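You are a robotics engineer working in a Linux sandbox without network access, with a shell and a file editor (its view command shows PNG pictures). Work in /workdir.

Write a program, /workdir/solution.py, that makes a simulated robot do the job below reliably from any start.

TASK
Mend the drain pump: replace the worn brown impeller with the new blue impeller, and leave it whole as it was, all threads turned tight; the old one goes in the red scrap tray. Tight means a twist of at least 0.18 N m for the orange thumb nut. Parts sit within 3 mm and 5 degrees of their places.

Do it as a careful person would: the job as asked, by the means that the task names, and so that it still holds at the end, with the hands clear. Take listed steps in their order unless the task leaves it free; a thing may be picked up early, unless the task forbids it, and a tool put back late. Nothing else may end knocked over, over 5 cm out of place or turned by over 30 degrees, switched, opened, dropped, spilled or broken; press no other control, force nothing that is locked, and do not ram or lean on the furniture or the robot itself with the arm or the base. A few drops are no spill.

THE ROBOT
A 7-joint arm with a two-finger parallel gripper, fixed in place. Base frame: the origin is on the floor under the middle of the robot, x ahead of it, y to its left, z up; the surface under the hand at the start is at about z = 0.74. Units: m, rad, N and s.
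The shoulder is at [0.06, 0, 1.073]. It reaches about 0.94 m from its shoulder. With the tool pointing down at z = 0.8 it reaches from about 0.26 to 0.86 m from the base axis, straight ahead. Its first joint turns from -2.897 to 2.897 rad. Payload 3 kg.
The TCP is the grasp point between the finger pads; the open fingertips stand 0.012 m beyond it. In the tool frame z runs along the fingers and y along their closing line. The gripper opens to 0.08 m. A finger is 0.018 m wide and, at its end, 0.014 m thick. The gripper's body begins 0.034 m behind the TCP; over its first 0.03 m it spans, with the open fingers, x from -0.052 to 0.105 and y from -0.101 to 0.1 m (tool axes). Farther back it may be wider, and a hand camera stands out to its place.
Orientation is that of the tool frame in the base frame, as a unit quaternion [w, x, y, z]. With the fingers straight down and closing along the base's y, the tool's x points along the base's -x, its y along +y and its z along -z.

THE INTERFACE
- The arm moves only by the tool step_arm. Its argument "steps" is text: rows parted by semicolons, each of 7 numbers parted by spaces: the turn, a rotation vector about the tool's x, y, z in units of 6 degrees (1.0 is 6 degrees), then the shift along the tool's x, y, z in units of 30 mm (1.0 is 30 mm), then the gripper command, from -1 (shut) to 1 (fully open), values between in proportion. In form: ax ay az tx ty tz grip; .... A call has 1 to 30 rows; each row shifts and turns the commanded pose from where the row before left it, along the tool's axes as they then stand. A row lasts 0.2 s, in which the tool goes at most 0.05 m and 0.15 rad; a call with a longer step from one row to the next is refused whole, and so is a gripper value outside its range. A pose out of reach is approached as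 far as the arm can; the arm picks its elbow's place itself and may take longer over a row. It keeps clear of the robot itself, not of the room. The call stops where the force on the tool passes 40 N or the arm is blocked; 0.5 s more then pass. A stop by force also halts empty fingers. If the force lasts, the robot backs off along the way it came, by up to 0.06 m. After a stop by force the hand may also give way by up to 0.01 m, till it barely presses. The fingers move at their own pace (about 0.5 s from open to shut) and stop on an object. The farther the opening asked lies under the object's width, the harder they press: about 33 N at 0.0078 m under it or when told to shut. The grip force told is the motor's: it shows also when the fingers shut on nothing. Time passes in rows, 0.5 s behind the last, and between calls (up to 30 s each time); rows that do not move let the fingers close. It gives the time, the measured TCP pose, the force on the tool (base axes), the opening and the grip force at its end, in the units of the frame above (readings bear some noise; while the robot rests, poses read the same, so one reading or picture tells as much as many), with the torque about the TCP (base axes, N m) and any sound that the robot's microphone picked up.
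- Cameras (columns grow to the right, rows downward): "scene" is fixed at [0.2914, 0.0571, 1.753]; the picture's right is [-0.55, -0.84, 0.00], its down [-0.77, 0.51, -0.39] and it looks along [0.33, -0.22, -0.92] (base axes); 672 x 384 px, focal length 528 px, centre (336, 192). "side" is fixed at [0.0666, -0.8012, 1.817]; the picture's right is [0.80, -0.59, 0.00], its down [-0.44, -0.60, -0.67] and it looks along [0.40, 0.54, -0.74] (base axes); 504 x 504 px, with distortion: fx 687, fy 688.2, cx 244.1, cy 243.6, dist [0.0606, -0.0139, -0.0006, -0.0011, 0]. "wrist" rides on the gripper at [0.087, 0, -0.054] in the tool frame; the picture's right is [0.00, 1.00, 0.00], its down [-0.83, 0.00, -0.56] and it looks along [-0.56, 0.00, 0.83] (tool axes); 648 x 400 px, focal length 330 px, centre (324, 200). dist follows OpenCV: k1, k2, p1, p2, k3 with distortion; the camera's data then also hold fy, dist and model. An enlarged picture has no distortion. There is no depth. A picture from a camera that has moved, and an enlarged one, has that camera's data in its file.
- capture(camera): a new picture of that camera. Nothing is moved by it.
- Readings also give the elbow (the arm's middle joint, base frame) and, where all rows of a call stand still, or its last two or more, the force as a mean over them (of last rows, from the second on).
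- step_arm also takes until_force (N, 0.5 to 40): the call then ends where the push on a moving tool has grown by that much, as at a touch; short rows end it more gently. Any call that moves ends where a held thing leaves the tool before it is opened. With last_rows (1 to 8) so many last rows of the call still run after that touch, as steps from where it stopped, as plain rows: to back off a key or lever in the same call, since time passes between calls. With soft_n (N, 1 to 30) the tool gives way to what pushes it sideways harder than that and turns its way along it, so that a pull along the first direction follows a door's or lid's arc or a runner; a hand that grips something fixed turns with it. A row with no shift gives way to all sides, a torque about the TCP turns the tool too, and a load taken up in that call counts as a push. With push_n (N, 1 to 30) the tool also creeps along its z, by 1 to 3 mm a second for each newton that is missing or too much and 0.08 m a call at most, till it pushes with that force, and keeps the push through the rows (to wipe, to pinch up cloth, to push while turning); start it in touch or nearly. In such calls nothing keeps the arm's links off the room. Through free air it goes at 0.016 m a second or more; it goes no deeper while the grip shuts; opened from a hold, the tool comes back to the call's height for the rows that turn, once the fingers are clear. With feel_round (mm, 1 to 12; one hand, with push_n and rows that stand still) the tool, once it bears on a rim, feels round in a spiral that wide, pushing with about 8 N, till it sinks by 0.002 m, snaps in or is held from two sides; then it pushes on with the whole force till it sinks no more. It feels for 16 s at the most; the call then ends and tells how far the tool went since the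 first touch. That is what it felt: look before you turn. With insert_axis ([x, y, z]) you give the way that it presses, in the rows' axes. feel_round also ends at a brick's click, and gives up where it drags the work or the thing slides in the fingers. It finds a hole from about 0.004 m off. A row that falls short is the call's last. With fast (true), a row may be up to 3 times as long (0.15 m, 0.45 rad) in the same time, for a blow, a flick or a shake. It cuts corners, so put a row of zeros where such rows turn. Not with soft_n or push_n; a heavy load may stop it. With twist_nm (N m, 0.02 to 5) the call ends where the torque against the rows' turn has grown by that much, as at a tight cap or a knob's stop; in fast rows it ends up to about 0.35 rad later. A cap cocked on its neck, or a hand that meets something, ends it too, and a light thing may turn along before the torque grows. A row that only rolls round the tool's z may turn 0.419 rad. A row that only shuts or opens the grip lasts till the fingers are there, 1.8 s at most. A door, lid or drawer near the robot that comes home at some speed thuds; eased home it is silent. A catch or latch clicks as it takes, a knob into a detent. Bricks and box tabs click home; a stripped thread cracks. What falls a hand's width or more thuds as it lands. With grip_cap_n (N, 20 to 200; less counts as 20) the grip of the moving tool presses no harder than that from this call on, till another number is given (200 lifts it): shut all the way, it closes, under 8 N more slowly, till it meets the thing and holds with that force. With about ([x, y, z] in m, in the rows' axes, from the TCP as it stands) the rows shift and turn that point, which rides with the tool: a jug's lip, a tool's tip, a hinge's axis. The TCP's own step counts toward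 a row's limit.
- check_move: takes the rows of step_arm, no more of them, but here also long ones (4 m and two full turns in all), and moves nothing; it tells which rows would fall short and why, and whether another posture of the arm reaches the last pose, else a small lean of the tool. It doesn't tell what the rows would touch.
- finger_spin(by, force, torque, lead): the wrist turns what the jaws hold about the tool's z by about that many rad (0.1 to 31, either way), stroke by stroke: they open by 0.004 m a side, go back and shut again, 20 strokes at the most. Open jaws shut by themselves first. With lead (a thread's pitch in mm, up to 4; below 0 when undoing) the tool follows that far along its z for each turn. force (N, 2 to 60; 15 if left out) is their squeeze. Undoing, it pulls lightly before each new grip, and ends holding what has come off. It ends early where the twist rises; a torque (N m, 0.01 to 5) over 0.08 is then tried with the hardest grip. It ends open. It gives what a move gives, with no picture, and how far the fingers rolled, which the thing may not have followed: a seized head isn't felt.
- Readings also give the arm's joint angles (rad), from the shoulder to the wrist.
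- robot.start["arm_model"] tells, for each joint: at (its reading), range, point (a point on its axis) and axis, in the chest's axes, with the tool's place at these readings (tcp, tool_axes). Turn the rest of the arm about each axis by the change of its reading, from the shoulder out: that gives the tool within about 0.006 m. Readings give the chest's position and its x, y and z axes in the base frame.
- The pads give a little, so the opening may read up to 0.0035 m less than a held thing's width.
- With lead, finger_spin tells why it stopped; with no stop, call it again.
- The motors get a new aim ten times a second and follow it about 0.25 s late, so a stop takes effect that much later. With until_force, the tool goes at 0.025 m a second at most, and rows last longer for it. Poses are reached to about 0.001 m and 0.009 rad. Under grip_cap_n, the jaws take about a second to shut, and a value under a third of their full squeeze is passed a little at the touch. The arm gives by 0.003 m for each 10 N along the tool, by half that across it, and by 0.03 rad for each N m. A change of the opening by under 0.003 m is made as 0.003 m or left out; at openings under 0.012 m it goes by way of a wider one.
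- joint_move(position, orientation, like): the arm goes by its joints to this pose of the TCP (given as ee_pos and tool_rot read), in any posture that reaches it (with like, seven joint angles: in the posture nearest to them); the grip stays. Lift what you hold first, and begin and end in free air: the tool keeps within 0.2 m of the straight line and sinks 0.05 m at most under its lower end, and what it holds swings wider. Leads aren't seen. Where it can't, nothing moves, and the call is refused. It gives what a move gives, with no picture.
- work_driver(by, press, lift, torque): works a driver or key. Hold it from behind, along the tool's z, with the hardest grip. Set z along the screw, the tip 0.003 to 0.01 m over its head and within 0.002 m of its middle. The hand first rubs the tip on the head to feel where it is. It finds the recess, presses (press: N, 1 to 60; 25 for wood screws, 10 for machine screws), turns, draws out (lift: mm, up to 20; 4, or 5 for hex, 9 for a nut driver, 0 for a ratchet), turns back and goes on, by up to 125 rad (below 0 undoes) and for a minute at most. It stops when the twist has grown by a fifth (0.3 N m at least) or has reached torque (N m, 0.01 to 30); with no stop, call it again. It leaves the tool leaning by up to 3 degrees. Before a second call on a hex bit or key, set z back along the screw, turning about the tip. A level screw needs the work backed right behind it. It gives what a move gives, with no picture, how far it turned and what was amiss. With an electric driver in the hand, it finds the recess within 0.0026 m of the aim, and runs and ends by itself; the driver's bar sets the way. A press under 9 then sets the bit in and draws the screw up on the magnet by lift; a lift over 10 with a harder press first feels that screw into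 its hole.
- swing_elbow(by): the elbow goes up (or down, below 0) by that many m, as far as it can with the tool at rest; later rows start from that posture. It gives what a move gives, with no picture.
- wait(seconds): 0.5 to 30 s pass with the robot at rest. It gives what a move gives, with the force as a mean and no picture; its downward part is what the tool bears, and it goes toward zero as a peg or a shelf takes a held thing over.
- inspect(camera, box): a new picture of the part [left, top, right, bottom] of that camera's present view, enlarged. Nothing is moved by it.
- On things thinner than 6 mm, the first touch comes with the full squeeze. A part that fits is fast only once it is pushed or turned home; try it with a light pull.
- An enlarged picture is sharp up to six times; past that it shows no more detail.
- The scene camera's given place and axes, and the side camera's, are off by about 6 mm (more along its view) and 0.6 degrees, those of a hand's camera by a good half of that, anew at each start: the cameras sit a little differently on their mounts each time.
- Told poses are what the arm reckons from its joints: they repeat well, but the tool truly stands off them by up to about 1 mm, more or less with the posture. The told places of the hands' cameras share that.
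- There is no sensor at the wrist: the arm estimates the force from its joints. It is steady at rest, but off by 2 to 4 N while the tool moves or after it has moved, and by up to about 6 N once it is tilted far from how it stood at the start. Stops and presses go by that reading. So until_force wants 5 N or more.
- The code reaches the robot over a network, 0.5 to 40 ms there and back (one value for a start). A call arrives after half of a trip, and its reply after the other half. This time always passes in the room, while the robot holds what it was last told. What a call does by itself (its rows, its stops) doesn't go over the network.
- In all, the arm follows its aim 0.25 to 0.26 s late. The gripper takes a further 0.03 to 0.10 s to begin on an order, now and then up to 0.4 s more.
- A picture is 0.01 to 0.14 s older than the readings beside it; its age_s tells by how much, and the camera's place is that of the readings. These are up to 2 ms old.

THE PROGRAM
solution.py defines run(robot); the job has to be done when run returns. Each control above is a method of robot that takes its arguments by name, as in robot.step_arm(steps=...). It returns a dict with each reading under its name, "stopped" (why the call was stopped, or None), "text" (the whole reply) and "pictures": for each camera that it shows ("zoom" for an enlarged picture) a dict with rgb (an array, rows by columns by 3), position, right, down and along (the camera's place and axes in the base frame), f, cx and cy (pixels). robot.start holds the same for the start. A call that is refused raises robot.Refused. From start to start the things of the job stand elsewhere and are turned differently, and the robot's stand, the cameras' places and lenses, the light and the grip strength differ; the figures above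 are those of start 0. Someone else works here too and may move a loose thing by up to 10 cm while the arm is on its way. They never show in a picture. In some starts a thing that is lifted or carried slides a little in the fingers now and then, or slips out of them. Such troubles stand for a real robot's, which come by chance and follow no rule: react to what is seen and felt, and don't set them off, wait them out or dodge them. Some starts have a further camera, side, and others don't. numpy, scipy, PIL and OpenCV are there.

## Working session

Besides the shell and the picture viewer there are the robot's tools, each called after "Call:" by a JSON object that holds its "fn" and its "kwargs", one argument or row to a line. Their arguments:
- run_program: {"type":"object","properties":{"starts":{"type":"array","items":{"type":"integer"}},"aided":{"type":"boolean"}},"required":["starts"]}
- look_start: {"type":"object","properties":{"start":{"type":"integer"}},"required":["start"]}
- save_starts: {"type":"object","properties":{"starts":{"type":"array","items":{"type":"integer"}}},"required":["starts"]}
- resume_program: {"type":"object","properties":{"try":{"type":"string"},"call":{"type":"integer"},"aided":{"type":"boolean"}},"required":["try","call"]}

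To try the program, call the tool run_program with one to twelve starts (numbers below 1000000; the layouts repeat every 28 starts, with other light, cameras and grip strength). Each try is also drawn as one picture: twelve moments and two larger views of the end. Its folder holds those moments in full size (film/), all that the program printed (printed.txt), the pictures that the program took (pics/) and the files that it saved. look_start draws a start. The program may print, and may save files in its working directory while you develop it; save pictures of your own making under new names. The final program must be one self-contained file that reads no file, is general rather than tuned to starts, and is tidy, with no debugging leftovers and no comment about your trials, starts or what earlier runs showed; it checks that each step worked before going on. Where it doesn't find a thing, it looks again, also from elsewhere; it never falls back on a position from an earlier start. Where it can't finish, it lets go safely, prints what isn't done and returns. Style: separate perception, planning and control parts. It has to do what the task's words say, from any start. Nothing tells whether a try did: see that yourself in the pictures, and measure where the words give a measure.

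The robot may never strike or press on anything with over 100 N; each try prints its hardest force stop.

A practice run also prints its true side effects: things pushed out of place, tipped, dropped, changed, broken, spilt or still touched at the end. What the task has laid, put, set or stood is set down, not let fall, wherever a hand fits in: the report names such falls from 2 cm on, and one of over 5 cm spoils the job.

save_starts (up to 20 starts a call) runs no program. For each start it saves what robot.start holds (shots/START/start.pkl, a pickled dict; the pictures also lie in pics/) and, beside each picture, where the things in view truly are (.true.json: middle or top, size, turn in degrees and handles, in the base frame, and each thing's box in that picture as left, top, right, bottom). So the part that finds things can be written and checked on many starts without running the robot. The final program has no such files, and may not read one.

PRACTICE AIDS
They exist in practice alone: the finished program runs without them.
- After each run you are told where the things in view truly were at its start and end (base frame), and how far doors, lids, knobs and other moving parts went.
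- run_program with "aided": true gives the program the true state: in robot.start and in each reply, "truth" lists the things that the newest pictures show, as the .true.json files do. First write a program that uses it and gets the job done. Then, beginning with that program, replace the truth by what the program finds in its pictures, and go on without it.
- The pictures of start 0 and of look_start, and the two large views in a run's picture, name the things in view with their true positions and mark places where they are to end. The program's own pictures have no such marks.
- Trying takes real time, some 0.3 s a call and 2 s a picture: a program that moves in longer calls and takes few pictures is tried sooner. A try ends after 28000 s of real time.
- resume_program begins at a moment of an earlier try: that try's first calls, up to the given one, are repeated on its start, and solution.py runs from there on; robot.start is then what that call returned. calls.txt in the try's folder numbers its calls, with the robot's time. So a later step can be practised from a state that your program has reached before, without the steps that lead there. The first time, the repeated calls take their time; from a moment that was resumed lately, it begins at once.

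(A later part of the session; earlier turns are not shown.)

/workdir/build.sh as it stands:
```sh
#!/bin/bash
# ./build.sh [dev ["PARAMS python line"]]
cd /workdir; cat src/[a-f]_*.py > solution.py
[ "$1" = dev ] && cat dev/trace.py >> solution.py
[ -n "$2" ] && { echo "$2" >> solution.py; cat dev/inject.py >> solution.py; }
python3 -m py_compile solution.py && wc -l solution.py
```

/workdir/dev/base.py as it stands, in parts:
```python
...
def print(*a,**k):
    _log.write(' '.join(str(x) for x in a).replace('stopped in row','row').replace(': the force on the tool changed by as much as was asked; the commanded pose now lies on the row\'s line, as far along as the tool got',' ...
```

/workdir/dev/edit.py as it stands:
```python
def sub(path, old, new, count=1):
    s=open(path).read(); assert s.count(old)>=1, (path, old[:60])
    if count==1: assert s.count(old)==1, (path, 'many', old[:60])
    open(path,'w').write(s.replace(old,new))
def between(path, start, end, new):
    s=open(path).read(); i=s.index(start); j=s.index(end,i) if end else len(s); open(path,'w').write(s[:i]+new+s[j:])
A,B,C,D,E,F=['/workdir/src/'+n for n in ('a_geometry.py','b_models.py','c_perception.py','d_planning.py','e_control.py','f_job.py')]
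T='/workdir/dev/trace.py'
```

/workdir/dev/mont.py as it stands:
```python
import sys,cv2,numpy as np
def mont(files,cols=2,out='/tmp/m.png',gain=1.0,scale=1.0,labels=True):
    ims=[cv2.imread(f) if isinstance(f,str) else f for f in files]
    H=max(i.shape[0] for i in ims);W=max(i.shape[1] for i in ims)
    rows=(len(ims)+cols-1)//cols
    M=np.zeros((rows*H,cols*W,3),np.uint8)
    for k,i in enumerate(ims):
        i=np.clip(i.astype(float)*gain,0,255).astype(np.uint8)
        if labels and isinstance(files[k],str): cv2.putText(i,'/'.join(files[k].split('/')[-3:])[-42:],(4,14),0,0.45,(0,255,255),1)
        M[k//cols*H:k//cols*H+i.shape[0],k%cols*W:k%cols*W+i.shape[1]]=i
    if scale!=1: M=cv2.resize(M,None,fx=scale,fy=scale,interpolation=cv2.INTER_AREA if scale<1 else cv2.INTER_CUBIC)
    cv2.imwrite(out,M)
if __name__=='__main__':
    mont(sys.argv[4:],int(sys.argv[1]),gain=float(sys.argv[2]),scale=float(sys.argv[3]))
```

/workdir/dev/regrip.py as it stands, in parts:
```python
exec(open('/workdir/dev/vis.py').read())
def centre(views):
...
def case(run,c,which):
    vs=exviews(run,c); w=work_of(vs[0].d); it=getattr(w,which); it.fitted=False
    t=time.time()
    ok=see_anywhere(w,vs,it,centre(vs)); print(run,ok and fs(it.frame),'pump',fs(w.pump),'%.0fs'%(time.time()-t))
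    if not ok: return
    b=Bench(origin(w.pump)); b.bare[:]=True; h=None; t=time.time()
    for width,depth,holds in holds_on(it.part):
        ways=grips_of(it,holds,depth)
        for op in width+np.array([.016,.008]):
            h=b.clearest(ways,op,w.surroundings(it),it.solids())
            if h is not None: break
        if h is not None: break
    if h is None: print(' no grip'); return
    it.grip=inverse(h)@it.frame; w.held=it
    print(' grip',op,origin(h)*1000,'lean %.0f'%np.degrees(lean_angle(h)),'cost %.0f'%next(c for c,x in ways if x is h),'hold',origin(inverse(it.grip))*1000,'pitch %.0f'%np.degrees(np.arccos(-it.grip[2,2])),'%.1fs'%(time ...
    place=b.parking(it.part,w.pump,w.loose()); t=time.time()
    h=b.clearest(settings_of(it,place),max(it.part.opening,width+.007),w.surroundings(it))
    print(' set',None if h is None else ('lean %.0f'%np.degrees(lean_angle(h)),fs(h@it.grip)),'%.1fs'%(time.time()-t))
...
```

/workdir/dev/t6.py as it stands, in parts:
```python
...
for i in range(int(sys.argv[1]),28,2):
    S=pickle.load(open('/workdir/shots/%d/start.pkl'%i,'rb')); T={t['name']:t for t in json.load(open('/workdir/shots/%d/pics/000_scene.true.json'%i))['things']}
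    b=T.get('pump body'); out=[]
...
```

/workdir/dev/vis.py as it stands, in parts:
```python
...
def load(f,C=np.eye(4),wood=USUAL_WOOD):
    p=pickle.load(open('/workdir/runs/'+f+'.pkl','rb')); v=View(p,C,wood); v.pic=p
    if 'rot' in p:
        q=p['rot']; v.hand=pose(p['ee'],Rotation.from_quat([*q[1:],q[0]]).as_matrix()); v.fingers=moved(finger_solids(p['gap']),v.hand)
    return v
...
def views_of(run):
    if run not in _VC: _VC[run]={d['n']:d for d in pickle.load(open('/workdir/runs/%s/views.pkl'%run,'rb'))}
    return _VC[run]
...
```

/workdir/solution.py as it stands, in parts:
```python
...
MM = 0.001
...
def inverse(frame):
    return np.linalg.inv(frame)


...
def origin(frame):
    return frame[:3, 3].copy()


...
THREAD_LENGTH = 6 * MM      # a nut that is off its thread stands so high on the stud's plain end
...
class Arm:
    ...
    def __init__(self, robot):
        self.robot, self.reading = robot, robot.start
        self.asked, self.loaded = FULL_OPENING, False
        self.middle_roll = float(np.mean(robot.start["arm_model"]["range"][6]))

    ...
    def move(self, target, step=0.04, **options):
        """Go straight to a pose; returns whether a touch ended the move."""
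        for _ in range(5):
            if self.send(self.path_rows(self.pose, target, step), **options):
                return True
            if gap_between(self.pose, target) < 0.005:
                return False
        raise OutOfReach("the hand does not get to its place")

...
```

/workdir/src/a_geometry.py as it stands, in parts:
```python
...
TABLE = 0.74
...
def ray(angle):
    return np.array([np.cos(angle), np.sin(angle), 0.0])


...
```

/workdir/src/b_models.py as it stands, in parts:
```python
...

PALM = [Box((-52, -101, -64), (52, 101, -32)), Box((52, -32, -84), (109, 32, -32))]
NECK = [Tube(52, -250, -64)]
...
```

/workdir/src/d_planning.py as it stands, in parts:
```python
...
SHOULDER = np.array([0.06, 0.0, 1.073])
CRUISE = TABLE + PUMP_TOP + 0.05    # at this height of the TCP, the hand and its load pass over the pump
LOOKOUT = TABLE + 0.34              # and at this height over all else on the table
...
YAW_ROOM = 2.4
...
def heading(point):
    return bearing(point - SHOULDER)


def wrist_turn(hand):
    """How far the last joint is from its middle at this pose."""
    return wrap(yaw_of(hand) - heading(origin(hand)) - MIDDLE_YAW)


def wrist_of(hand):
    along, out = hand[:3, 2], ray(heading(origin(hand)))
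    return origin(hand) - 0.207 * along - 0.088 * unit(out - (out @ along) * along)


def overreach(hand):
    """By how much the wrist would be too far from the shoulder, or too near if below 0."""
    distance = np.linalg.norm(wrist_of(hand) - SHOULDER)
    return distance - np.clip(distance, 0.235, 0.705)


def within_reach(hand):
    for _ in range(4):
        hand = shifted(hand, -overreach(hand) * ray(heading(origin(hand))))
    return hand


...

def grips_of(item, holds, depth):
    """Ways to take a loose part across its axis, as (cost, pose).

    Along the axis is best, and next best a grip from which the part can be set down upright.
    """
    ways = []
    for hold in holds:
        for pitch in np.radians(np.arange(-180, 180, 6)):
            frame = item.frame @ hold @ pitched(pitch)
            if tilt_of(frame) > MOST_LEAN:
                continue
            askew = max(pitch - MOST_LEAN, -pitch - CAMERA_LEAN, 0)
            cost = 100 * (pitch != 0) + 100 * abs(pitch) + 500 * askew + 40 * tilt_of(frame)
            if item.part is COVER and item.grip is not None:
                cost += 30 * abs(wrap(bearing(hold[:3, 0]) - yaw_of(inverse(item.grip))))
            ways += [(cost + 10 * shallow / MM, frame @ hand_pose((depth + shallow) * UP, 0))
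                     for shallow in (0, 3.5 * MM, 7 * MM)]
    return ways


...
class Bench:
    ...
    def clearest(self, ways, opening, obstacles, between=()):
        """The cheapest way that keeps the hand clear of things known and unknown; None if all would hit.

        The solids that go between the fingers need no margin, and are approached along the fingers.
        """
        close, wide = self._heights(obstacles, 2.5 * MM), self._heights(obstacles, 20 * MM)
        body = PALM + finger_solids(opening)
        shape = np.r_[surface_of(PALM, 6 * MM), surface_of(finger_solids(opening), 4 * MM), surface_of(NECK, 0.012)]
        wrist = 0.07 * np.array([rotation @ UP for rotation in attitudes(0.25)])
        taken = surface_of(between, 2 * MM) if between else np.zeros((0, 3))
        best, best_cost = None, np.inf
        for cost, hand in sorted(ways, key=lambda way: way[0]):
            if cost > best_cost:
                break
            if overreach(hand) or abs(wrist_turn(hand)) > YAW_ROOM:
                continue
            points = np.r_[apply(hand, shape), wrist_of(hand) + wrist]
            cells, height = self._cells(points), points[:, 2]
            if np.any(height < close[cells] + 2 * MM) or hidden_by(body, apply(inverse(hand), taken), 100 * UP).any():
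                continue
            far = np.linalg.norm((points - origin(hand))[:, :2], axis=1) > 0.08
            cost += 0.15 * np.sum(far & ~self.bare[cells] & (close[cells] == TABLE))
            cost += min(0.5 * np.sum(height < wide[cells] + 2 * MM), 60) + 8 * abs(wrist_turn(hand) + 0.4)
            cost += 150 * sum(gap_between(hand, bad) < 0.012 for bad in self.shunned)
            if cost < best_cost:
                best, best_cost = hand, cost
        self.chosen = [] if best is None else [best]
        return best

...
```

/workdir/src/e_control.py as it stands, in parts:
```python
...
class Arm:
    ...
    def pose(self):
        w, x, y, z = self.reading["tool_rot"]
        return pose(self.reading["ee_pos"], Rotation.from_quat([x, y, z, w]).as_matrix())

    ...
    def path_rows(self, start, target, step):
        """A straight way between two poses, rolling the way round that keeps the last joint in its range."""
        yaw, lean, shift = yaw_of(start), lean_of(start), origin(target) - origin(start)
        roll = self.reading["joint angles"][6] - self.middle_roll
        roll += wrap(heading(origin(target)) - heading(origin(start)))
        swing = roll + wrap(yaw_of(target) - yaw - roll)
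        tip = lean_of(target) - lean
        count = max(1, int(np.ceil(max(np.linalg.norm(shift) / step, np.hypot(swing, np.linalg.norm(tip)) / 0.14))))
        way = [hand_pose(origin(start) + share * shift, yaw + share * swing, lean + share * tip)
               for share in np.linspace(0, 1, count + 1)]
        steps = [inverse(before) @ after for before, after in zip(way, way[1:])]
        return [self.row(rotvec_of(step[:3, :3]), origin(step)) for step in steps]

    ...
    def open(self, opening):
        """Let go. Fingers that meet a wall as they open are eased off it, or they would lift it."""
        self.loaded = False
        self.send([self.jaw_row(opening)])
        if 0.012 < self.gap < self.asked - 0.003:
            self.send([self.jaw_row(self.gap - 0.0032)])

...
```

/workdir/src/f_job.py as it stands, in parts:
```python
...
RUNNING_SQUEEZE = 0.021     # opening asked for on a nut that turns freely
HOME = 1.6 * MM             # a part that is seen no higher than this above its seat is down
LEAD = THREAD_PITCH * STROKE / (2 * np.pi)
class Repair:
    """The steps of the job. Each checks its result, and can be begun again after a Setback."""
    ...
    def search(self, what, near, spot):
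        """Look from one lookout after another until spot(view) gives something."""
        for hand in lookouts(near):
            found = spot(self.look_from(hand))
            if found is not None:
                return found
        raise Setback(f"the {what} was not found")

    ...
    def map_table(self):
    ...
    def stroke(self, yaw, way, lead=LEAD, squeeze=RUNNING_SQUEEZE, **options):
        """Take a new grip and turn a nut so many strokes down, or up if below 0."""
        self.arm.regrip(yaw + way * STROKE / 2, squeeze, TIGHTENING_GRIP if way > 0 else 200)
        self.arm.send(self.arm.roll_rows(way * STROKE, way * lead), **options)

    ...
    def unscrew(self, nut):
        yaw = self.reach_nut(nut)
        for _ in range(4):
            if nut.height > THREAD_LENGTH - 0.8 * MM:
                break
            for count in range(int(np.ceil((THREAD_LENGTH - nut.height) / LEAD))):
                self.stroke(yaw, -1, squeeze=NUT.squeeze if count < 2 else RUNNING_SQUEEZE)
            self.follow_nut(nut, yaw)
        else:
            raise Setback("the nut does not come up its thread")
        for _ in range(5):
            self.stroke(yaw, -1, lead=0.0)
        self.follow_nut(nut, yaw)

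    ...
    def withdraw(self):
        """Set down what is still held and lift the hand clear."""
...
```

```bash
cd /workdir && tail -25 runs/019_start13/solution.py | cut -c1-220; sed -n 330,420p runs/020_start15/log.txt | grep -v "  arm\|look " | cut -c1-170 | head -40
```

```text
    def ring():
        T=robot.capture(camera='wrist')['truth']
        return next((np.array(t['centre']),t['tilt']) for t in T if 'seal' in t['name'] and 'centre' in t)
    sets=dict(A=(.047,200,.01),D=(.041,200,.01),H=(.034,200,.01),F=(.047,200,.03))
    rng=np.random.default_rng(1); res={k:[] for k in sets}; c0,_=ring(); off=origin(H)-c0; c=c0
    for i in range(20):
        for k,(sq,cap,st) in sets.items():
            H2=shifted(H,c-c0+np.r_[rng.normal(0,.0003,2),0])
            arm.move(H2,step=.01); arm.step([arm.jaw_row(sq)],grip_cap_n=cap)
            arm.step(arm.path_rows(arm.pose,shifted(H2,.008*UP),.003))
            why=arm.step(arm.path_rows(arm.pose,shifted(H2,.028*UP),st))
            c,t=ring(); dz=(arm.height-c[2]-off[2])*1000
            s='%.0f/%.0f:%.0f%s'%(arm.gap*1000,arm.reading['grip_force'],dz,'!' if why else '')
            if dz<8:
                goal=shifted(arm.pose,c0-c)
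                arm.move(shifted(goal,.009*UP),step=.01); arm.move(shifted(goal,-.001*UP),step=.002,until_force=6)
                if arm.height>goal[2,3]+.002: arm.feel_for_hole(); s+='f'
                s+='>%.0f'%(arm.gap*1000)
            arm.step([arm.jaw_row(.07)]); c,t=ring()
            if c[2]>.821: s+='*'
            res[k].append(s)
            if np.hypot(*(c-c0)[:2])>.008: print('gone',c); break
        else: continue
        break
    for k in sets: print(k,sets[k],' '.join(res[k]))
 529.2 c292     on_seat thumb nut [443.2 -368.5 837.1 y-66.1 t1.0] e0.88 c1.00 0.1s
 529.2 c292    SEAT thumb nut True 4.64 [([0.298, -0.414, 0.748], -118.0, 0), ([0.517, -0.144, 0.748], 9.0, 0), ([0.443, -0.37, 0.846], -147.0, 0)]
 561.6 c309     on_seat thumb nut [442.3 -368.4 837.5 y-66.2 t1.3] e0.80 c0.98 0.1s
 561.6 c309    SEAT thumb nut True 5.09 [([0.298, -0.414, 0.748], -118.0, 0), ([0.517, -0.144, 0.748], 9.0, 0), ([0.441, -0.369, 0.846], 120.0, 0)]
 583.4 c322     on_seat thumb nut [442.0 -368.4 837.6 y-66.1 t0.7] e0.92 c1.00 0.1s
 583.4 c322    SEAT thumb nut True 5.17 [([0.298, -0.414, 0.748], -118.0, 0), ([0.517, -0.144, 0.748], 9.0, 0), ([0.441, -0.369, 0.846], 124.0, 0)]
 602.3 c333     on_seat thumb nut [441.6 -368.3 837.4 y-66.1 t1.0] e0.88 c1.00 0.1s
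 602.3 c333    SEAT thumb nut True 4.94 [([0.298, -0.414, 0.748], -118.0, 0), ([0.517, -0.144, 0.748], 9.0, 0), ([0.441, -0.369, 0.846], 129.0, 0)]
 606.8 c337 !! SETBACK in unscrew the nut does not come up its thread [([0.298, -0.414, 0.748], -118.0, 0), ([0.517, -0.144, 0.748], 9.0, 0), ([0.441, -0.369, 0.846], 129
 606.8 c337 > back_off 
 608.4 c339 > park thumb nut
```

```bash
cd /workdir && cat > dev/seats.py <<'E'
import re,glob,sys,numpy as np
Z={'thumb nut':.8404,'cover':.846,'seal ring':.8195,'worn impeller':.8145,'new impeller':.8145}
for f in sorted(sum((glob.glob('runs/%s*/log.txt'%p) for p in sys.argv[1:]),[])):
    R={k:[] for k in Z}; last=None
    for l in open(f):
        m=re.search(r'on_seat .*? \[([-\d.]+) ([-\d.]+) ',l)
        if m: last=np.array([float(m.group(1)),float(m.group(2))])/1000
        m=re.search(r'SEAT (.*?) True ([-\d.]+) (\[.*\])',l)
        if m:
            tr=eval(m.group(3))
            if not tr: continue
            t=min(tr,key=lambda t:np.hypot(*(np.array(t[0][:2])-last)))
            if abs(t[0][2]-Z[m.group(1)])<.0007: R[m.group(1)].append(float(m.group(2)))
    print(f.split('/')[1],' '.join('%s %.1f..%.1f'%(k.split()[-1][:4],min(v),max(v)) for k,v in R.items() if v))
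E
python3 dev/seats.py 017 020
```

```text
017_start0 nut -0.5..0.7 cove 0.2..0.4 ring -0.1..0.1 impe 0.3..0.3 impe 0.4..0.4
017_start1 nut -0.4..0.3 cove 0.1..0.1 ring -0.8..-0.3 impe 0.0..0.0 impe -0.1..-0.1
017_start13 nut -0.3..0.9 cove 0.2..0.2 ring -1.0..0.1 impe -0.2..-0.2 impe 0.1..0.1
017_start14 nut -0.8..1.4 cove 0.3..0.5 ring -0.1..0.2 impe 0.8..0.8 impe 0.6..0.6
017_start18 nut -0.7..0.1 cove 0.2..0.3 ring -0.9..-0.3 impe 0.7..0.7 impe -0.1..-0.1
017_start2 nut -0.6..0.2 cove 0.1..0.2 ring -0.5..-0.3 impe 0.2..0.2 impe -0.4..-0.4
017_start21 nut -0.4..1.1 cove 0.5..0.5 ring -1.2..-0.4 impe 0.4..0.4 impe 1.1..1.1
017_start23 nut -0.9..-0.0 cove 0.2..0.2 ring 0.1..0.2 impe -0.2..-0.2 impe 0.8..0.8
017_start25 nut -0.5..0.2 cove 0.3..0.5 ring -0.7..0.2 impe 0.1..0.1 impe -0.2..-0.2
017_start6 nut -0.5..-0.0 cove 0.1..0.2 ring -0.7..-0.2 impe 1.0..1.0 impe 0.6..0.6
017_start8 nut -0.6..-0.2 cove 0.3..0.3 ring -0.2..0.0 impe -0.3..-0.3
017_start9 nut -0.6..0.4 cove 0.5..0.6 ring -0.1..0.3 impe 0.7..0.7 impe -0.0..-0.0
020_start10 nut -0.2..0.1
020_start11 nut -0.6..0.2 cove 0.2..0.5 ring -0.3..0.2 impe -0.1..-0.1 impe 0.0..0.0
020_start12 nut -0.2..-0.1 cove 0.3..0.3
020_start15 nut -0.5..-0.2 cove 0.2..0.2
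020_start16 
020_start17 nut -0.5..-0.1 cove -0.1..-0.1 ring -0.1..-0.1 impe -0.6..-0.6
020_start20 nut -0.8..-0.0 cove 0.1..0.2 ring -0.5..0.0 impe -0.3..-0.3 impe 0.3..0.3
020_start22 nut -0.3..0.1 cove 0.2..0.2 ring -0.3..-0.3 impe 0.1..0.1
020_start4 nut -0.7..-0.3
020_start5 nut -1.2..-0.3 cove -0.0..-0.0 ring -0.9..-0.3 impe -0.5..-0.5 impe -0.3..-0.3
020_start7 nut -0.7..0.2 cove 0.2..0.4 ring -0.1..0.3 impe 0.1..0.1 impe 0.2..0.2
020_start8 nut -0.5..-0.2 cove 0.1..0.1 ring -0.1..-0.0 impe -0.0..-0.0 impe -0.3..-0.3
```

```bash
cd /workdir && python3 - <<'EOF'
exec(open('/workdir/dev/edit.py').read())
sub(F,'HOME = 1.6 * MM             #','HOME = 2 * MM               #')
sub(F,'''            if nut.height > THREAD_LENGTH - 0.8 * MM:
''','''            if nut.height > THREAD_LENGTH - HOME:
''')
sub(F,'''        for _ in range(5):
            self.stroke(yaw, -1, lead=0.0)
''','''        for _ in range(4 + max(1, round((THREAD_LENGTH - nut.height) / LEAD))):
            self.stroke(yaw, -1, lead=0.0)
''')
EOF
cat > dev/mkresume.py <<'E'
"""python3 dev/mkresume.py RUN CALL 'python lines using job, w'  -> solution.py that goes on from that state"""
exec(open('/workdir/dev/vis.py').read())
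import base64,subprocess
run,call,body=sys.argv[1],int(sys.argv[2]),sys.argv[3]
vs=views_of(run); d=vs[min(n for n in vs if n>=call)]
st=pickle.load(open('shots/%d/start.pkl'%(int(run.split('start')[1])%28),'rb'))
L=lambda x: x.tolist() if isinstance(x,np.ndarray) else x
state=dict(pump=L(d['pump']),tray=L(d['tray']),items=[[L(x) for x in i] for i in d['items']],corr=L(inverse(d['told'])@d['frame']),wood=L(d['wood']),model=st['arm_model'])
subprocess.run(['./build.sh','dev'])
open('solution.py','a').write('''
_ST=%r
def _go(robot):
    A=lambda x: None if x is None else np.array(x)
    robot.start={**robot.start,**robot.capture(camera='wrist'),'arm_model':_ST['model']}
    job=Repair(robot); w=job.work; _S['job']=job; job.arm.detour=[]; job.arm.asked=max(job.arm.gap,0.02)
    w.pump,w.tray=A(_ST['pump']),A(_ST['tray']); job.eyes.correction,job.eyes.wood=A(_ST['corr']),A(_ST['wood'])
    for it,(name,seat,fitted,frame,grip,height) in zip(w.items,_ST['items']):
        it.fitted,it.frame,it.height=fitted,A(frame),height
        if not fitted and frame is None: it.near=origin(job.arm.pose)
    job.map_table()
    %s
    job.withdraw()
_run=_go
'''%(state,body.replace('\n','\n    ')))
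E
python3 dev/mkresume.py 020_start12 312 'print(job.persist(job.hold_straight,(w.cover,),5)); print(job.persist(job.fit,(w.cover,),3))'
```

```text
2058 solution.py
```

Call:
{"fn": "resume_program", "kwargs": {
  "try": "020_start12",
  "call": 313,
  "aided": true
}}

```text
start 12: the program ran to its end; ended at 783 s after 150 calls; force stops 0; side effects: none; picture: runs/024_start12/film.png
truly, at the start (base frame, m): pump body middle [0.169, 0.525, 0.79], turned -25.0 degrees; blue impeller middle [-0.122, 0.676, 0.761], turned -64.0 degrees; pump cover middle [0.175, 0.537, 0.846], turned -25.0 degrees; orange thumb nut middle [0.191, 0.572, 0.84], turned -25.0 degrees; orange thumb nut middle [0.118, 0.52, 0.84], turned -25.0 degrees; orange thumb nut middle [0.199, 0.482, 0.84], turned -25.0 degrees; worn brown impeller middle [0.169, 0.525, 0.815], turned -25.0 degrees; scrap top [0.454, 0.632, 0.744], turned -11.0 degrees
truly, at the end (base frame, m): pump body middle [0.169, 0.524, 0.79], turned -25.0 degrees; blue impeller middle [-0.122, 0.676, 0.761], turned -64.0 degrees; pump cover middle [0.176, 0.513, 0.846], turned -145.0 degrees; orange thumb nut middle [0.309, 0.41, 0.748], turned 2.0 degrees; orange thumb nut middle [-0.008, 0.471, 0.748], turned -54.0 degrees; orange thumb nut middle [-0.011, 0.545, 0.748], turned -13.0 degrees; scrap top [0.454, 0.632, 0.744], turned -11.0 degrees; red scrap tray middle [0.454, 0.632, 0.754], turned -11.0 degrees; pump leaflet middle [0.102, 0.905, 0.873], turned 12.0 degrees; spares tray middle [-0.163, 0.691, 0.748], turned -2.0 degrees
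None
None
```

```bash
cd /workdir && grep -v "  arm\|look " runs/024_start12/log.txt | cut -c1-170 | head -70; python3 dev/mkresume.py 020_start17 388 'print(job.persist(job.hold_straight,(w.worn,),5)); print(job.persist(job.scrap,(w.worn,),3))'
```

```text
   0.0 c1 KEYS ['stopped', 'text', 'taken', 'truth', 'pictures']
 568.5 c14 > hold_straight cover
 568.5 c14 > locate cover
 568.5 c14 > examine cover
 582.0 c27     in_any_pose cover [101.1 410.8 778.6 y-22.6 t179.9] e0.91 c0.95 22.5s
 582.0 c27 EXAMINE cover True [101.1 410.8 778.6 y-22.6 t179.9] [([0.095, 0.399, 0.759], -23.0, 180)]
 582.0 c27 > reach_loose cover
 582.0 c27    PLAN 0.044 None 0.7s
 582.0 c27    PLAN 0.036 None 0.7s
 582.0 c27    PLAN 0.037 ('at', array([0.0811, 0.3628, 0.7761]), 'lean 30 wrist -1.1 cost 1192') 0.1s
 612.8 c31     track 21 [171.0 524.4 740.0 y-25.0 t0.0] e0.85 c0.88 0.1s
 612.8 c31    PUMP True [170.9 524.4 740.0 y-25.0 t0.0] [([0.169, 0.524, 0.79], -25.0, 0)]
 612.8 c32     track 8 [102.1 410.5 778.6 y-22.6 t179.9] e0.96 c0.91 0.1s
 612.8 c32    PLAN 0.044 None 0.8s
 612.8 c32    PLAN 0.036 None 0.8s
 612.8 c32    PLAN 0.037 ('at', array([0.0822, 0.3625, 0.7761]), 'lean 30 wrist -1.1 cost 1192') 0.1s
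 627.9 c42 !! SETBACK in reach_loose the hand does not get to its place [([0.095, 0.399, 0.759], -23.0, 180)]
 627.9 c42 > back_off 
 630.2 c44 > hold_straight cover
 630.2 c44 > reach_loose cover
 630.2 c44    PLAN 0.044 None 0.8s
 630.2 c44    PLAN 0.036 None 0.8s
 630.2 c44    PLAN 0.037 ('at', array([0.0822, 0.3625, 0.7761]), 'lean 54 wrist 2.0 cost 1207') 0.2s
 651.9 c59     track 21 [168.0 525.6 740.0 y-24.6 t0.0] e0.99 c1.00 0.1s
 651.9 c59    PUMP True [168.0 525.6 740.0 y-24.6 t0.0] [([0.169, 0.524, 0.79], -25.0, 0)]
 651.9 c60     track 8 [99.7 411.5 778.6 y-22.5 t179.9] e0.94 c0.95 0.1s
 651.9 c60    PLAN 0.044 None 0.8s
 651.9 c60    PLAN 0.036 None 0.8s
 651.9 c60    PLAN 0.037 ('at', array([0.0798, 0.3635, 0.7761]), 'lean 54 wrist 2.0 cost 1207') 0.1s
 667.8 c67     track 8 [100.2 411.6 778.6 y-22.6 t179.9] e0.98 c0.98 0.1s
 667.8 c67     track 8 [100.1 411.5 778.9 y-22.6 t179.9] e0.98 c0.98 0.1s
 671.7 c70 > lift cover
 676.4 c75    LOAD cover True [11.74  0.37 56.  ] tilt [-46.5  -0. ] [([0.099, 0.462, 0.899], -24.0, 180)]
 676.4 c75 > park cover
 676.4 c75 > set_down cover
 676.4 c76    LOAD cover True [11.74  0.38 56.12] tilt [-46.4   0.1] [([0.099, 0.462, 0.899], -24.0, 180)]
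 676.4 c76    PLAN 0.045 ('at', array([0.2302, 0.6948, 0.8243]), 'lean 57 wrist -2.3 cost 479') 0.1s
 678.0 c77 !! SETBACK in set_down the robot refused a call: row 1 steps farther than a row can; nothing moved [([0.101, 0.48, 0.957], -24.0, 180)]
 678.0 c77 > back_off cover
 678.0 c77 > hold_straight cover
 678.0 c78    LOAD cover True [11.69  0.39 56.14] tilt [-46.4   0.1] [([0.101, 0.48, 0.957], -24.0, 180)]
 678.0 c78 > park cover
 678.0 c78 > set_down cover
 678.0 c79    LOAD cover True [11.65  0.41 56.19] tilt [-46.3   0.1] [([0.101, 0.48, 0.957], -24.0, 180)]
 678.0 c79    PLAN 0.045 ('at', array([0.279 , 0.6614, 0.8243]), 'lean 57 wrist 0.1 cost 480') 0.1s
 683.6 c81 !! SETBACK in set_down the robot refused a call: row 1 steps farther than a row can; nothing moved [([0.204, 0.6, 0.946], -108.0, 101)]
 683.6 c81 > back_off cover
 683.6 c81 > hold_straight cover
 683.6 c82    LOAD cover True [11.75  0.54 56.54] tilt [-46.1   0.1] [([0.204, 0.6, 0.946], -108.0, 101)]
 683.6 c82 > park cover
 683.6 c82 > set_down cover
 683.6 c83    LOAD cover True [11.76  0.56 56.59] tilt [-46.1   0.1] [([0.204, 0.6, 0.946], -108.0, 101)]
 683.6 c83    PLAN 0.045 ('at', array([0.2795, 0.6699, 0.8283]), 'lean 49 wrist 0.2 cost 540') 0.1s
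 698.5 c95    LOAD cover True [11.9   0.48 56.79] tilt [-45.9   0.1] [([0.261, 0.688, 0.94], -139.0, 77)]
 706.7 c100 > locate cover
 706.7 c100 > examine cover
 725.2 c114     in_any_pose cover [291.9 657.7 740.4 y-18.5 t0.7] e0.92 c0.97 19.6s
 725.2 c114 EXAMINE cover True [291.9 657.7 740.0 y-18.5 t0.0] [([0.3, 0.648, 0.759], -139.0, 0)]
 725.2 c114 > reach_loose cover
 725.2 c114    PLAN 0.044 ('at', array([0.2919, 0.6577, 0.766 ]), 'lean 0 wrist 2.4 cost 1') 0.1s
 748.3 c118     track 8 [291.0 657.7 740.0 y-18.5 t0.0] e0.96 c0.98 0.1s
 748.3 c118    PLAN 0.044 ('at', array([0.291 , 0.6577, 0.766 ]), 'lean 0 wrist 2.4 cost 1') 0.1s
 753.4 c123     track 8 [291.2 657.4 740.0 y-18.6 t0.0] e0.96 c0.87 0.1s
 753.4 c123     track 8 [291.2 657.4 740.0 y-18.6 t0.0] e0.96 c0.87 0.1s
 756.2 c125 > lift cover
 761.4 c130    LOAD cover True [ 0.58 -1.14 -0.85] tilt [0.3 0.2] [([0.298, 0.648, 0.909], -138.0, 0)]
 761.4 c130 > fit cover
 761.4 c130 > insert cover
 761.4 c130 > hold_straight cover
 761.4 c131    LOAD cover True [ 0.58 -1.12 -0.76] tilt [0.3 0.3] [([0.298, 0.648, 0.909], -138.0, 0)]
2058 solution.py
```

Call:
{"fn": "resume_program", "kwargs": {
  "try": "020_start17",
  "call": 389,
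  "aided": true
}}

```text
start 17: the program ran to its end; ended at 910 s after 178 calls; force stops 0; side effects: none; picture: runs/025_start17/film.png
truly, at the start (base frame, m): pump body middle [0.532, -0.102, 0.79], turned -41.0 degrees; blue impeller middle [0.578, 0.18, 0.761], turned 167.0 degrees; seal ring middle [0.532, -0.102, 0.819], turned -41.0 degrees; pump cover middle [0.541, -0.092, 0.846], turned -41.0 degrees; orange thumb nut middle [0.566, -0.063, 0.84], turned -41.0 degrees; orange thumb nut middle [0.481, -0.093, 0.84], turned -41.0 degrees; orange thumb nut middle [0.549, -0.151, 0.84], turned -41.0 degrees; worn brown impeller middle [0.532, -0.102, 0.815], turned -41.0 degrees; scrap top [0.58, -0.381, 0.744], turned -69.0 degrees; spares tray middle [0.606, 0.217, 0.748], turned -94.0 degrees
truly, at the end (base frame, m): pump body middle [0.533, -0.102, 0.79], turned -40.0 degrees; blue impeller middle [0.578, 0.18, 0.761], turned 167.0 degrees; seal ring middle [0.629, 0.05, 0.747], turned 1.0 degrees; pump cover middle [0.398, 0.062, 0.759], turned -59.0 degrees; orange thumb nut middle [0.45, -0.263, 0.748], turned -109.0 degrees; orange thumb nut middle [0.507, 0.08, 0.748], turned -100.0 degrees; orange thumb nut middle [0.396, -0.218, 0.748], turned -152.0 degrees; worn brown impeller middle [0.58, -0.379, 0.761], turned 30.0 degrees; scrap top [0.58, -0.381, 0.744], turned -69.0 degrees; red scrap tray middle [0.58, -0.381, 0.754], turned -69.0 degrees; yellow t-shirt middle [0.868, -0.471, 0.776], its own corners (two of the hem, then the upper outer ends) [[0.789, -0.475, 0.745], [0.861, -0.467, 0.745], [0.917, -0.569, 0.745], [0.813, -0.394, 0.745]], the middle of its top edge [0.952, -0.494, 0.749], 20%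 lying open; blue washing tub middle [0.865, -0.48, 0.782], turned -90.0 degrees
None
None
```

```bash
cd /workdir && awk '$2 ~ /^c(2[7-9]|3[0-9]|4[0-9]|5[0-9]|11[5-8])$/' runs/024_start12/log.txt | grep "arm\|look" | cut -c1-200; echo; grep -v "  arm\|look " runs/025_start17/log.txt | cut -c1-150 | grep "!!\|PLAN\|EXAM\|LOAD"
```

```text
 582.0 c27    look 27 f550
 610.5 c28     arm 24  [0.102, 0.4097, 1.0795] F [-0.5, 0.4, -0.1] Mz -0.05 gap 0.02 0.1 q7 0.257 el 0.01 
 612.0 c29     arm 5  [0.1011, 0.4115, 0.9153] F [-1.3, -0.7, 0.7] Mz -0.05 gap 0.02 0.1 q7 0.274 el 0.01 
 612.8 c30     arm 1  [0.1012, 0.4103, 0.9152] F [-1.4, -0.4, 0.7] Mz -0.09 gap 0.02 0.1 q7 0.274 el 0.01 
 612.8 c31    look 31 f330
 612.8 c32    look 32 f494
 616.2 c33     arm 2  [0.1009, 0.411, 0.9751] F [-1.1, -0.4, -0.1] Mz -0.27 gap 0.02 0.1 q7 0.257 el 0.01 
 617.5 c34     arm 4  [0.0843, 0.4039, 0.9748] F [-1.0, 0.5, 0.6] Mz 0.01 gap 0.02 0.1 q7 0.597 el 0.05 
 618.3 c35     arm 1  [0.0846, 0.4043, 0.9747] F [-1.2, 0.3, 0.5] Mz -0.02 gap 0.02 0.0 q7 0.593 el 0.05 
 619.2 c36     arm 1  [0.0846, 0.4043, 0.9748] F [-1.7, 0.2, 0.8] Mz 0.0 gap 0.037 0.1 q7 0.604 el 0.05 
 622.4 c37     arm 5  [0.0746, 0.3445, 0.8661] F [-1.9, 1.1, 0.1] Mz 0.09 gap 0.037 0.1 q7 -0.213 el 0.00 
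 623.1 c38     arm 14 {'until_force': 8} [0.0746, 0.3446, 0.8662] F [-1.9, 1.2, 0.2] Mz 0.1 gap 0.037 0.1 q7 -0.213 el 0.00  out of reach, approached as far as the arm can: row 1 (row 1: joint 4, 6 at
 624.5 c39     arm 14 {'until_force': 8} [0.0739, 0.3461, 0.8553] F [-2.1, -0.6, 0.6] Mz 0.16 gap 0.037 0.1 q7 -0.115 el 0.02  out of reach, approached as far as the arm can: row 4 (row 4: joint 4, 6 
 625.6 c40     arm 11 {'until_force': 8} [0.0736, 0.3471, 0.8489] F [-2.3, -0.8, 1.5] Mz 0.01 gap 0.037 0.1 q7 -0.058 el 0.03  out of reach, approached as far as the arm can: row 3 (row 3: joint 4, 6 
 626.8 c41     arm 9 {'until_force': 8} [0.0734, 0.3477, 0.8417] F [-3.4, 0.7, 0.7] Mz -0.12 gap 0.037 0.0 q7 0.037 el 0.04  out of reach, approached as far as the arm can: row 3 (row 3: joint 4, 6 at
 627.9 c42     arm 8 {'until_force': 8} [0.0725, 0.3486, 0.8357] F [-2.4, 0.7, 1.6] Mz -0.08 gap 0.037 0.0 q7 0.101 el 0.05  out of reach, approached as far as the arm can: row 3 (row 3: joint 4, 6 at
 628.6 c43     arm 1  [0.0726, 0.3485, 0.8357] F [-2.4, 0.7, 1.6] Mz -0.08 gap 0.037 0.2 q7 0.101 el 0.05 
 630.2 c44     arm 4  [0.074, 0.403, 0.9156] F [-1.5, -0.4, 0.3] Mz -0.07 gap 0.037 0.2 q7 -1.136 el 0.04 
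 633.1 c45     arm 2  [0.0738, 0.4029, 0.9749] F [-0.6, 0.6, 0.5] Mz -0.1 gap 0.037 0.1 q7 -1.792 el 0.01 
 636.0 c46     arm 23  [0.0852, 0.4052, 0.9718] F [-0.7, -0.1, 0.5] Mz 0.03 gap 0.037 0.0 q7 -1.257 el 0.01  out of reach, approached as far as the arm can: row 10 (row 10: joint 5, 6 at its end (1 is
 637.3 c47     arm 14  [0.0863, 0.4053, 0.9699] F [-2.1, 0.5, 0.1] Mz -0.08 gap 0.037 0.0 q7 -1.127 el 0.01  out of reach, approached as far as the arm can: row 2 (row 2: joint 5, 6 at its end (1 is a
 638.3 c48     arm 13  [0.0869, 0.4055, 0.9688] F [-2.5, -0.2, 0.1] Mz -0.06 gap 0.037 0.0 q7 -1.051 el 0.01  out of reach, approached as far as the arm can: row 1 (row 1: joint 5, 6 at its end (1 is 
 639.1 c49     arm 13  [0.0882, 0.4054, 0.9672] F [-1.4, 0.1, 0.4] Mz -0.01 gap 0.037 0.1 q7 -0.995 el 0.01  out of reach, approached as far as the arm can: row 1 (row 1: joint 5, 6 at its end (1 is a
 640.0 c50     arm 12  [0.0893, 0.4057, 0.9662] F [-1.3, 0.3, 1.3] Mz 0.06 gap 0.037 0.0 q7 -0.935 el 0.01  out of reach, approached as far as the arm can: row 1 (row 1: joint 5, 6 at its end (1 is at
 641.2 c51     arm 4  [0.0888, 0.4054, 0.9726] F [-2.0, 0.4, 0.7] Mz -0.08 gap 0.037 0.0 q7 -0.929 el 0.01  out of reach, approached as far as the arm can: row 1 (row 1: joint 5, 6 at its end (1 is at
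 642.1 c52     arm 4  [0.0888, 0.4054, 0.9726] F [-2.0, 0.3, 0.7] Mz -0.1 gap 0.037 0.0 q7 -0.929 el 0.01  out of reach, approached as far as the arm can: row 1 (row 1: joint 5, 6 at its end (1 is at 
 643.1 c53     arm 4  [0.0888, 0.4054, 0.9726] F [-2.0, 0.4, 0.7] Mz -0.13 gap 0.037 0.1 q7 -0.929 el 0.01  out of reach, approached as far as the arm can: row 1 (row 1: joint 5, 6 at its end (1 is at
 644.1 c54     arm 4  [0.089, 0.4048, 0.9718] F [-2.7, 0.4, 0.6] Mz -0.1 gap 0.037 0.0 q7 -0.927 el 0.01  out of reach, approached as far as the arm can: row 1 (row 1: joint 5, 6 at its end (1 is at t
 645.1 c55     arm 4  [0.0889, 0.4048, 0.9717] F [-2.8, 0.5, 0.7] Mz -0.11 gap 0.037 0.1 q7 -0.927 el 0.01  out of reach, approached as far as the arm can: row 1 (row 1: joint 5, 6 at its end (1 is at
 651.1 c57     arm 3  [0.1013, 0.4113, 0.9754] F [-0.7, 0.3, 0.0] Mz 0.05 gap 0.037 0.2 q7 -2.866 el 0.00 
 651.9 c58     arm 1  [0.1024, 0.4105, 0.9758] F [-2.1, 0.0, 0.1] Mz -0.09 gap 0.037 0.1 q7 -2.859 el 0.00 
 651.9 c59    look 59 f330
 746.0 c115     arm 2  [0.2925, 0.6573, 1.0802] F [-1.0, 0.1, 1.0] Mz -0.17 gap 0.045 0.1 q7 -2.995 el -0.05 
 747.6 c116     arm 5  [0.2916, 0.6582, 0.9158] F [-2.1, -1.2, 0.8] Mz -0.04 gap 0.045 0.1 q7 -2.937 el -0.07 
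 748.3 c117     arm 1  [0.2913, 0.657, 0.9136] F [-1.5, 0.5, 0.8] Mz 0.01 gap 0.045 0.0 q7 -2.93 el -0.07 
 748.3 c118    look 118 f500

 686.5 c27 EXAMINE worn impeller True [530.3 -226.8 760.7 y9.8 t115.7] [([0.533, -0.211, 0.753], -38.0, 116)]
 686.5 c27    PLAN 0.03 None 0.3s
 686.5 c27    PLAN 0.022 None 0.3s
 686.5 c27    PLAN 0.06 ('at', array([ 0.5308, -0.2242,  0.7594]), 'lean 8 wrist 1.1 cost 986') 0.2s
 702.6 c32    PLAN 0.03 None 0.3s
 702.6 c32    PLAN 0.022 None 0.3s
 702.6 c32    PLAN 0.06 ('at', array([ 0.5309, -0.2238,  0.7594]), 'lean 8 wrist 1.1 cost 986') 0.2s
 721.2 c46    LOAD worn impeller True [-30.89   0.41  10.93] tilt [-54.5   0.6] [([0.533, -0.21, 0.907], -38.0, 116)]
 721.2 c47    LOAD worn impeller True [-30.92   0.45  10.95] tilt [-54.5   0.7] [([0.533, -0.21, 0.907], -38.0, 116)]
 721.2 c47    PLAN 0.049 ('at', array([ 0.3559, -0.1565,  0.7628]), 'lean 26 wrist 1.1 cost 563') 0.2s
 725.0 c51    LOAD worn impeller True [-30.96   0.8   11.04] tilt [-54.5   1. ] [([0.359, -0.143, 0.975], 0.0, 82)]
 755.5 c71 EXAMINE worn impeller True [354.8 -149.8 760.7 y-29.6 t114.8] [([0.357, -0.134, 0.753], -29.0, 115)]
 755.5 c71    PLAN 0.03 ('at', array([ 0.357 , -0.1189,  0.7634]), 'lean 25 wrist -2.1 cost 630') 0.1s
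 776.3 c77    PLAN 0.03 ('at', array([ 0.3573, -0.1188,  0.7634]), 'lean 25 wrist -2.1 cost 630') 0.1s
 792.6 c90 !! SETBACK in lift the fingers did not close on the worn impeller [([0.366, -0.14, 0.753], -34.0, 116)]
 795.0 c92    PLAN 0.03 ('at', array([ 0.3571, -0.1155,  0.761 ]), 'lean 43 wrist 1.1 cost 704') 0.1s
 804.3 c97    PLAN 0.03 ('at', array([ 0.3661, -0.1268,  0.7609]), 'lean 21 wrist -2.0 cost 655') 0.1s
 824.9 c112    LOAD worn impeller True [ 8.51 -0.35 12.63] tilt [57.  -0.5] [([0.397, -0.151, 0.907], -33.0, 116)]
 824.9 c113    LOAD worn impeller True [ 8.5  -0.4  12.63] tilt [57.  -0.6] [([0.397, -0.151, 0.907], -33.0, 116)]
 824.9 c113    PLAN 0.026 ('at', array([ 0.3585, -0.1466,  0.7804]), 'lean 57 wrist -1.7 cost 271') 0.1s
 831.5 c118    LOAD worn impeller True [ 8.49 -0.28 12.84] tilt [57.  -0.4] [([0.358, -0.143, 0.96], 62.0, 40)]
 859.0 c140 EXAMINE worn impeller True [362.1 -151.7 740.0 y-16.5 t0.0] [([0.362, -0.151, 0.757], 73.0, 0)]
 859.0 c140    PLAN 0.03 ('at', array([ 0.3621, -0.1517,  0.7755]), 'lean 0 wrist -0.4 cost 0') 0.1s
 876.6 c145    PLAN 0.03 ('at', array([ 0.3625, -0.151 ,  0.7755]), 'lean 0 wrist -0.4 cost 0') 0.1s
 891.4 c159    LOAD worn impeller True [ 0.56 -0.16 -0.4 ] tilt [-0.   0.5] [([0.362, -0.151, 0.897], 73.0, 1)]
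 895.4 c164    LOAD worn impeller True [ 0.51  0.03 -0.24] tilt [-0.2  0.7] [([0.552, -0.362, 0.956], 43.0, 1)]
 895.4 c164    PLAN 0.026 ('at', array([ 0.581 , -0.3794,  0.7804]), 'lean 3 wrist -1.0 cost 1') 0.1s
 898.4 c168    LOAD worn impeller True [ 0.57  0.07 -0.56] tilt [-0.1  0.8] [([0.58, -0.38, 0.896], 29.0, 3)]
```

```bash
cd /workdir && python3 - <<'EOF'
exec(open('/workdir/dev/edit.py').read())
sub(E,'np.hypot(swing, np.linalg.norm(tip)) / 0.14','(abs(swing) + np.linalg.norm(tip)) / 0.14')
sub(D,'''def within_reach(hand):''','''def wrist_bend(hand):
    """By how much the fingers point lower than the forearm, with the elbow up."""
    out, arm = ray(heading(origin(hand))), wrist_of(hand) - SHOULDER
    length = np.linalg.norm(arm)
    at_wrist = np.arccos(np.clip((FOREARM ** 2 + length ** 2 - UPPER_ARM ** 2) / (2 * FOREARM * length), -1, 1))
    return np.arctan2(arm[2], arm @ out) - at_wrist - 0.21 - np.arctan2(hand[2, 2], hand[:3, 2] @ out)


def reachable(hand):
    return not overreach(hand) and abs(wrist_turn(hand)) < YAW_ROOM and wrist_bend(hand) > -0.3


def within_reach(hand):''')
sub(D,'''CRUISE = TABLE''','''UPPER_ARM, FOREARM = 0.327, 0.393
CRUISE = TABLE''')
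sub(D,'''            if overreach(hand) or abs(wrist_turn(hand)) > YAW_ROOM:
''','''            if not reachable(hand):
''')
sub(D,'def grips_of(item, holds, depth):','def grips_of(item, width, depth, holds):')
sub(D,'''                     for shallow in (0, 3.5 * MM, 7 * MM)]
''','''                     for shallow in (0, 3.5 * MM, 7 * MM)
                     if (depth + shallow - FINGERTIP) * abs(np.sin(pitch)) < 0.1 * width]
''')
sub(B,'''PALM = [''','''FINGERTIP = 12 * MM     # beyond the TCP
PALM = [''')
sub(F,'grips_of(item, holds, depth)','grips_of(item, width, depth, holds)')
EOF
sed -i 's/grips_of(it,holds,depth)/grips_of(it,width,depth,holds)/' dev/regrip.py
cat > /tmp/t.py <<'E'
exec(open('/workdir/dev/vis.py').read())
for s in (0,3,5,12,25):
    d=pickle.load(open(f'shots/{s}/start.pkl','rb')); w,x,y,z=d['tool_rot']; H=pose(d['ee_pos'],Rotation.from_quat([x,y,z,w]).as_matrix())
    print(s,round(wrist_bend(H),2),d['joint angles'][5],-wrist_turn(H)-.785,d['joint angles'][6])
E
python3 /tmp/t.py; python3 dev/regrip.py 020_start12 327 cover; python3 dev/regrip.py 025_start17 71 worn; ./build.sh dev
```

```text
0 1.17 1.171 -0.3351721708348431 -0.293
3 1.04 1.033 1.244838662521797 1.243
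5 1.09 1.093 -0.15099702250387048 -0.145
12 0.91 0.913 0.5909003876437645 0.588
25 0.9 0.902 0.4505102200617167 0.449
020_start12 [100.7 410.9 778.3 y97 t179.7] pump [169.8 524.5 740.0 y-25 t0.0] 24s
 grip 0.037000000000000005 [ 80.75 362.89 776.12] lean 18 cost 1309 hold [-45.03 -26.     2.5 ] pitch 162 1.5s
 set ('lean 43', '[212.8 339.5 804.5 y-160 t119.0]') 0.3s
025_start17 [354.8 -149.8 760.7 y-29 t114.9] pump [533.5 -101.2 740.0 y-40 t0.0] 11s
 grip 0.03 [ 359.02 -121.75  760.63] lean 20 cost 654 hold [-7.67 -9.14 25.75] pitch 96 0.1s
 set ('lean 49', '[534.2 -271.5 755.3 y180 t47.3]') 0.2s
2073 solution.py
```

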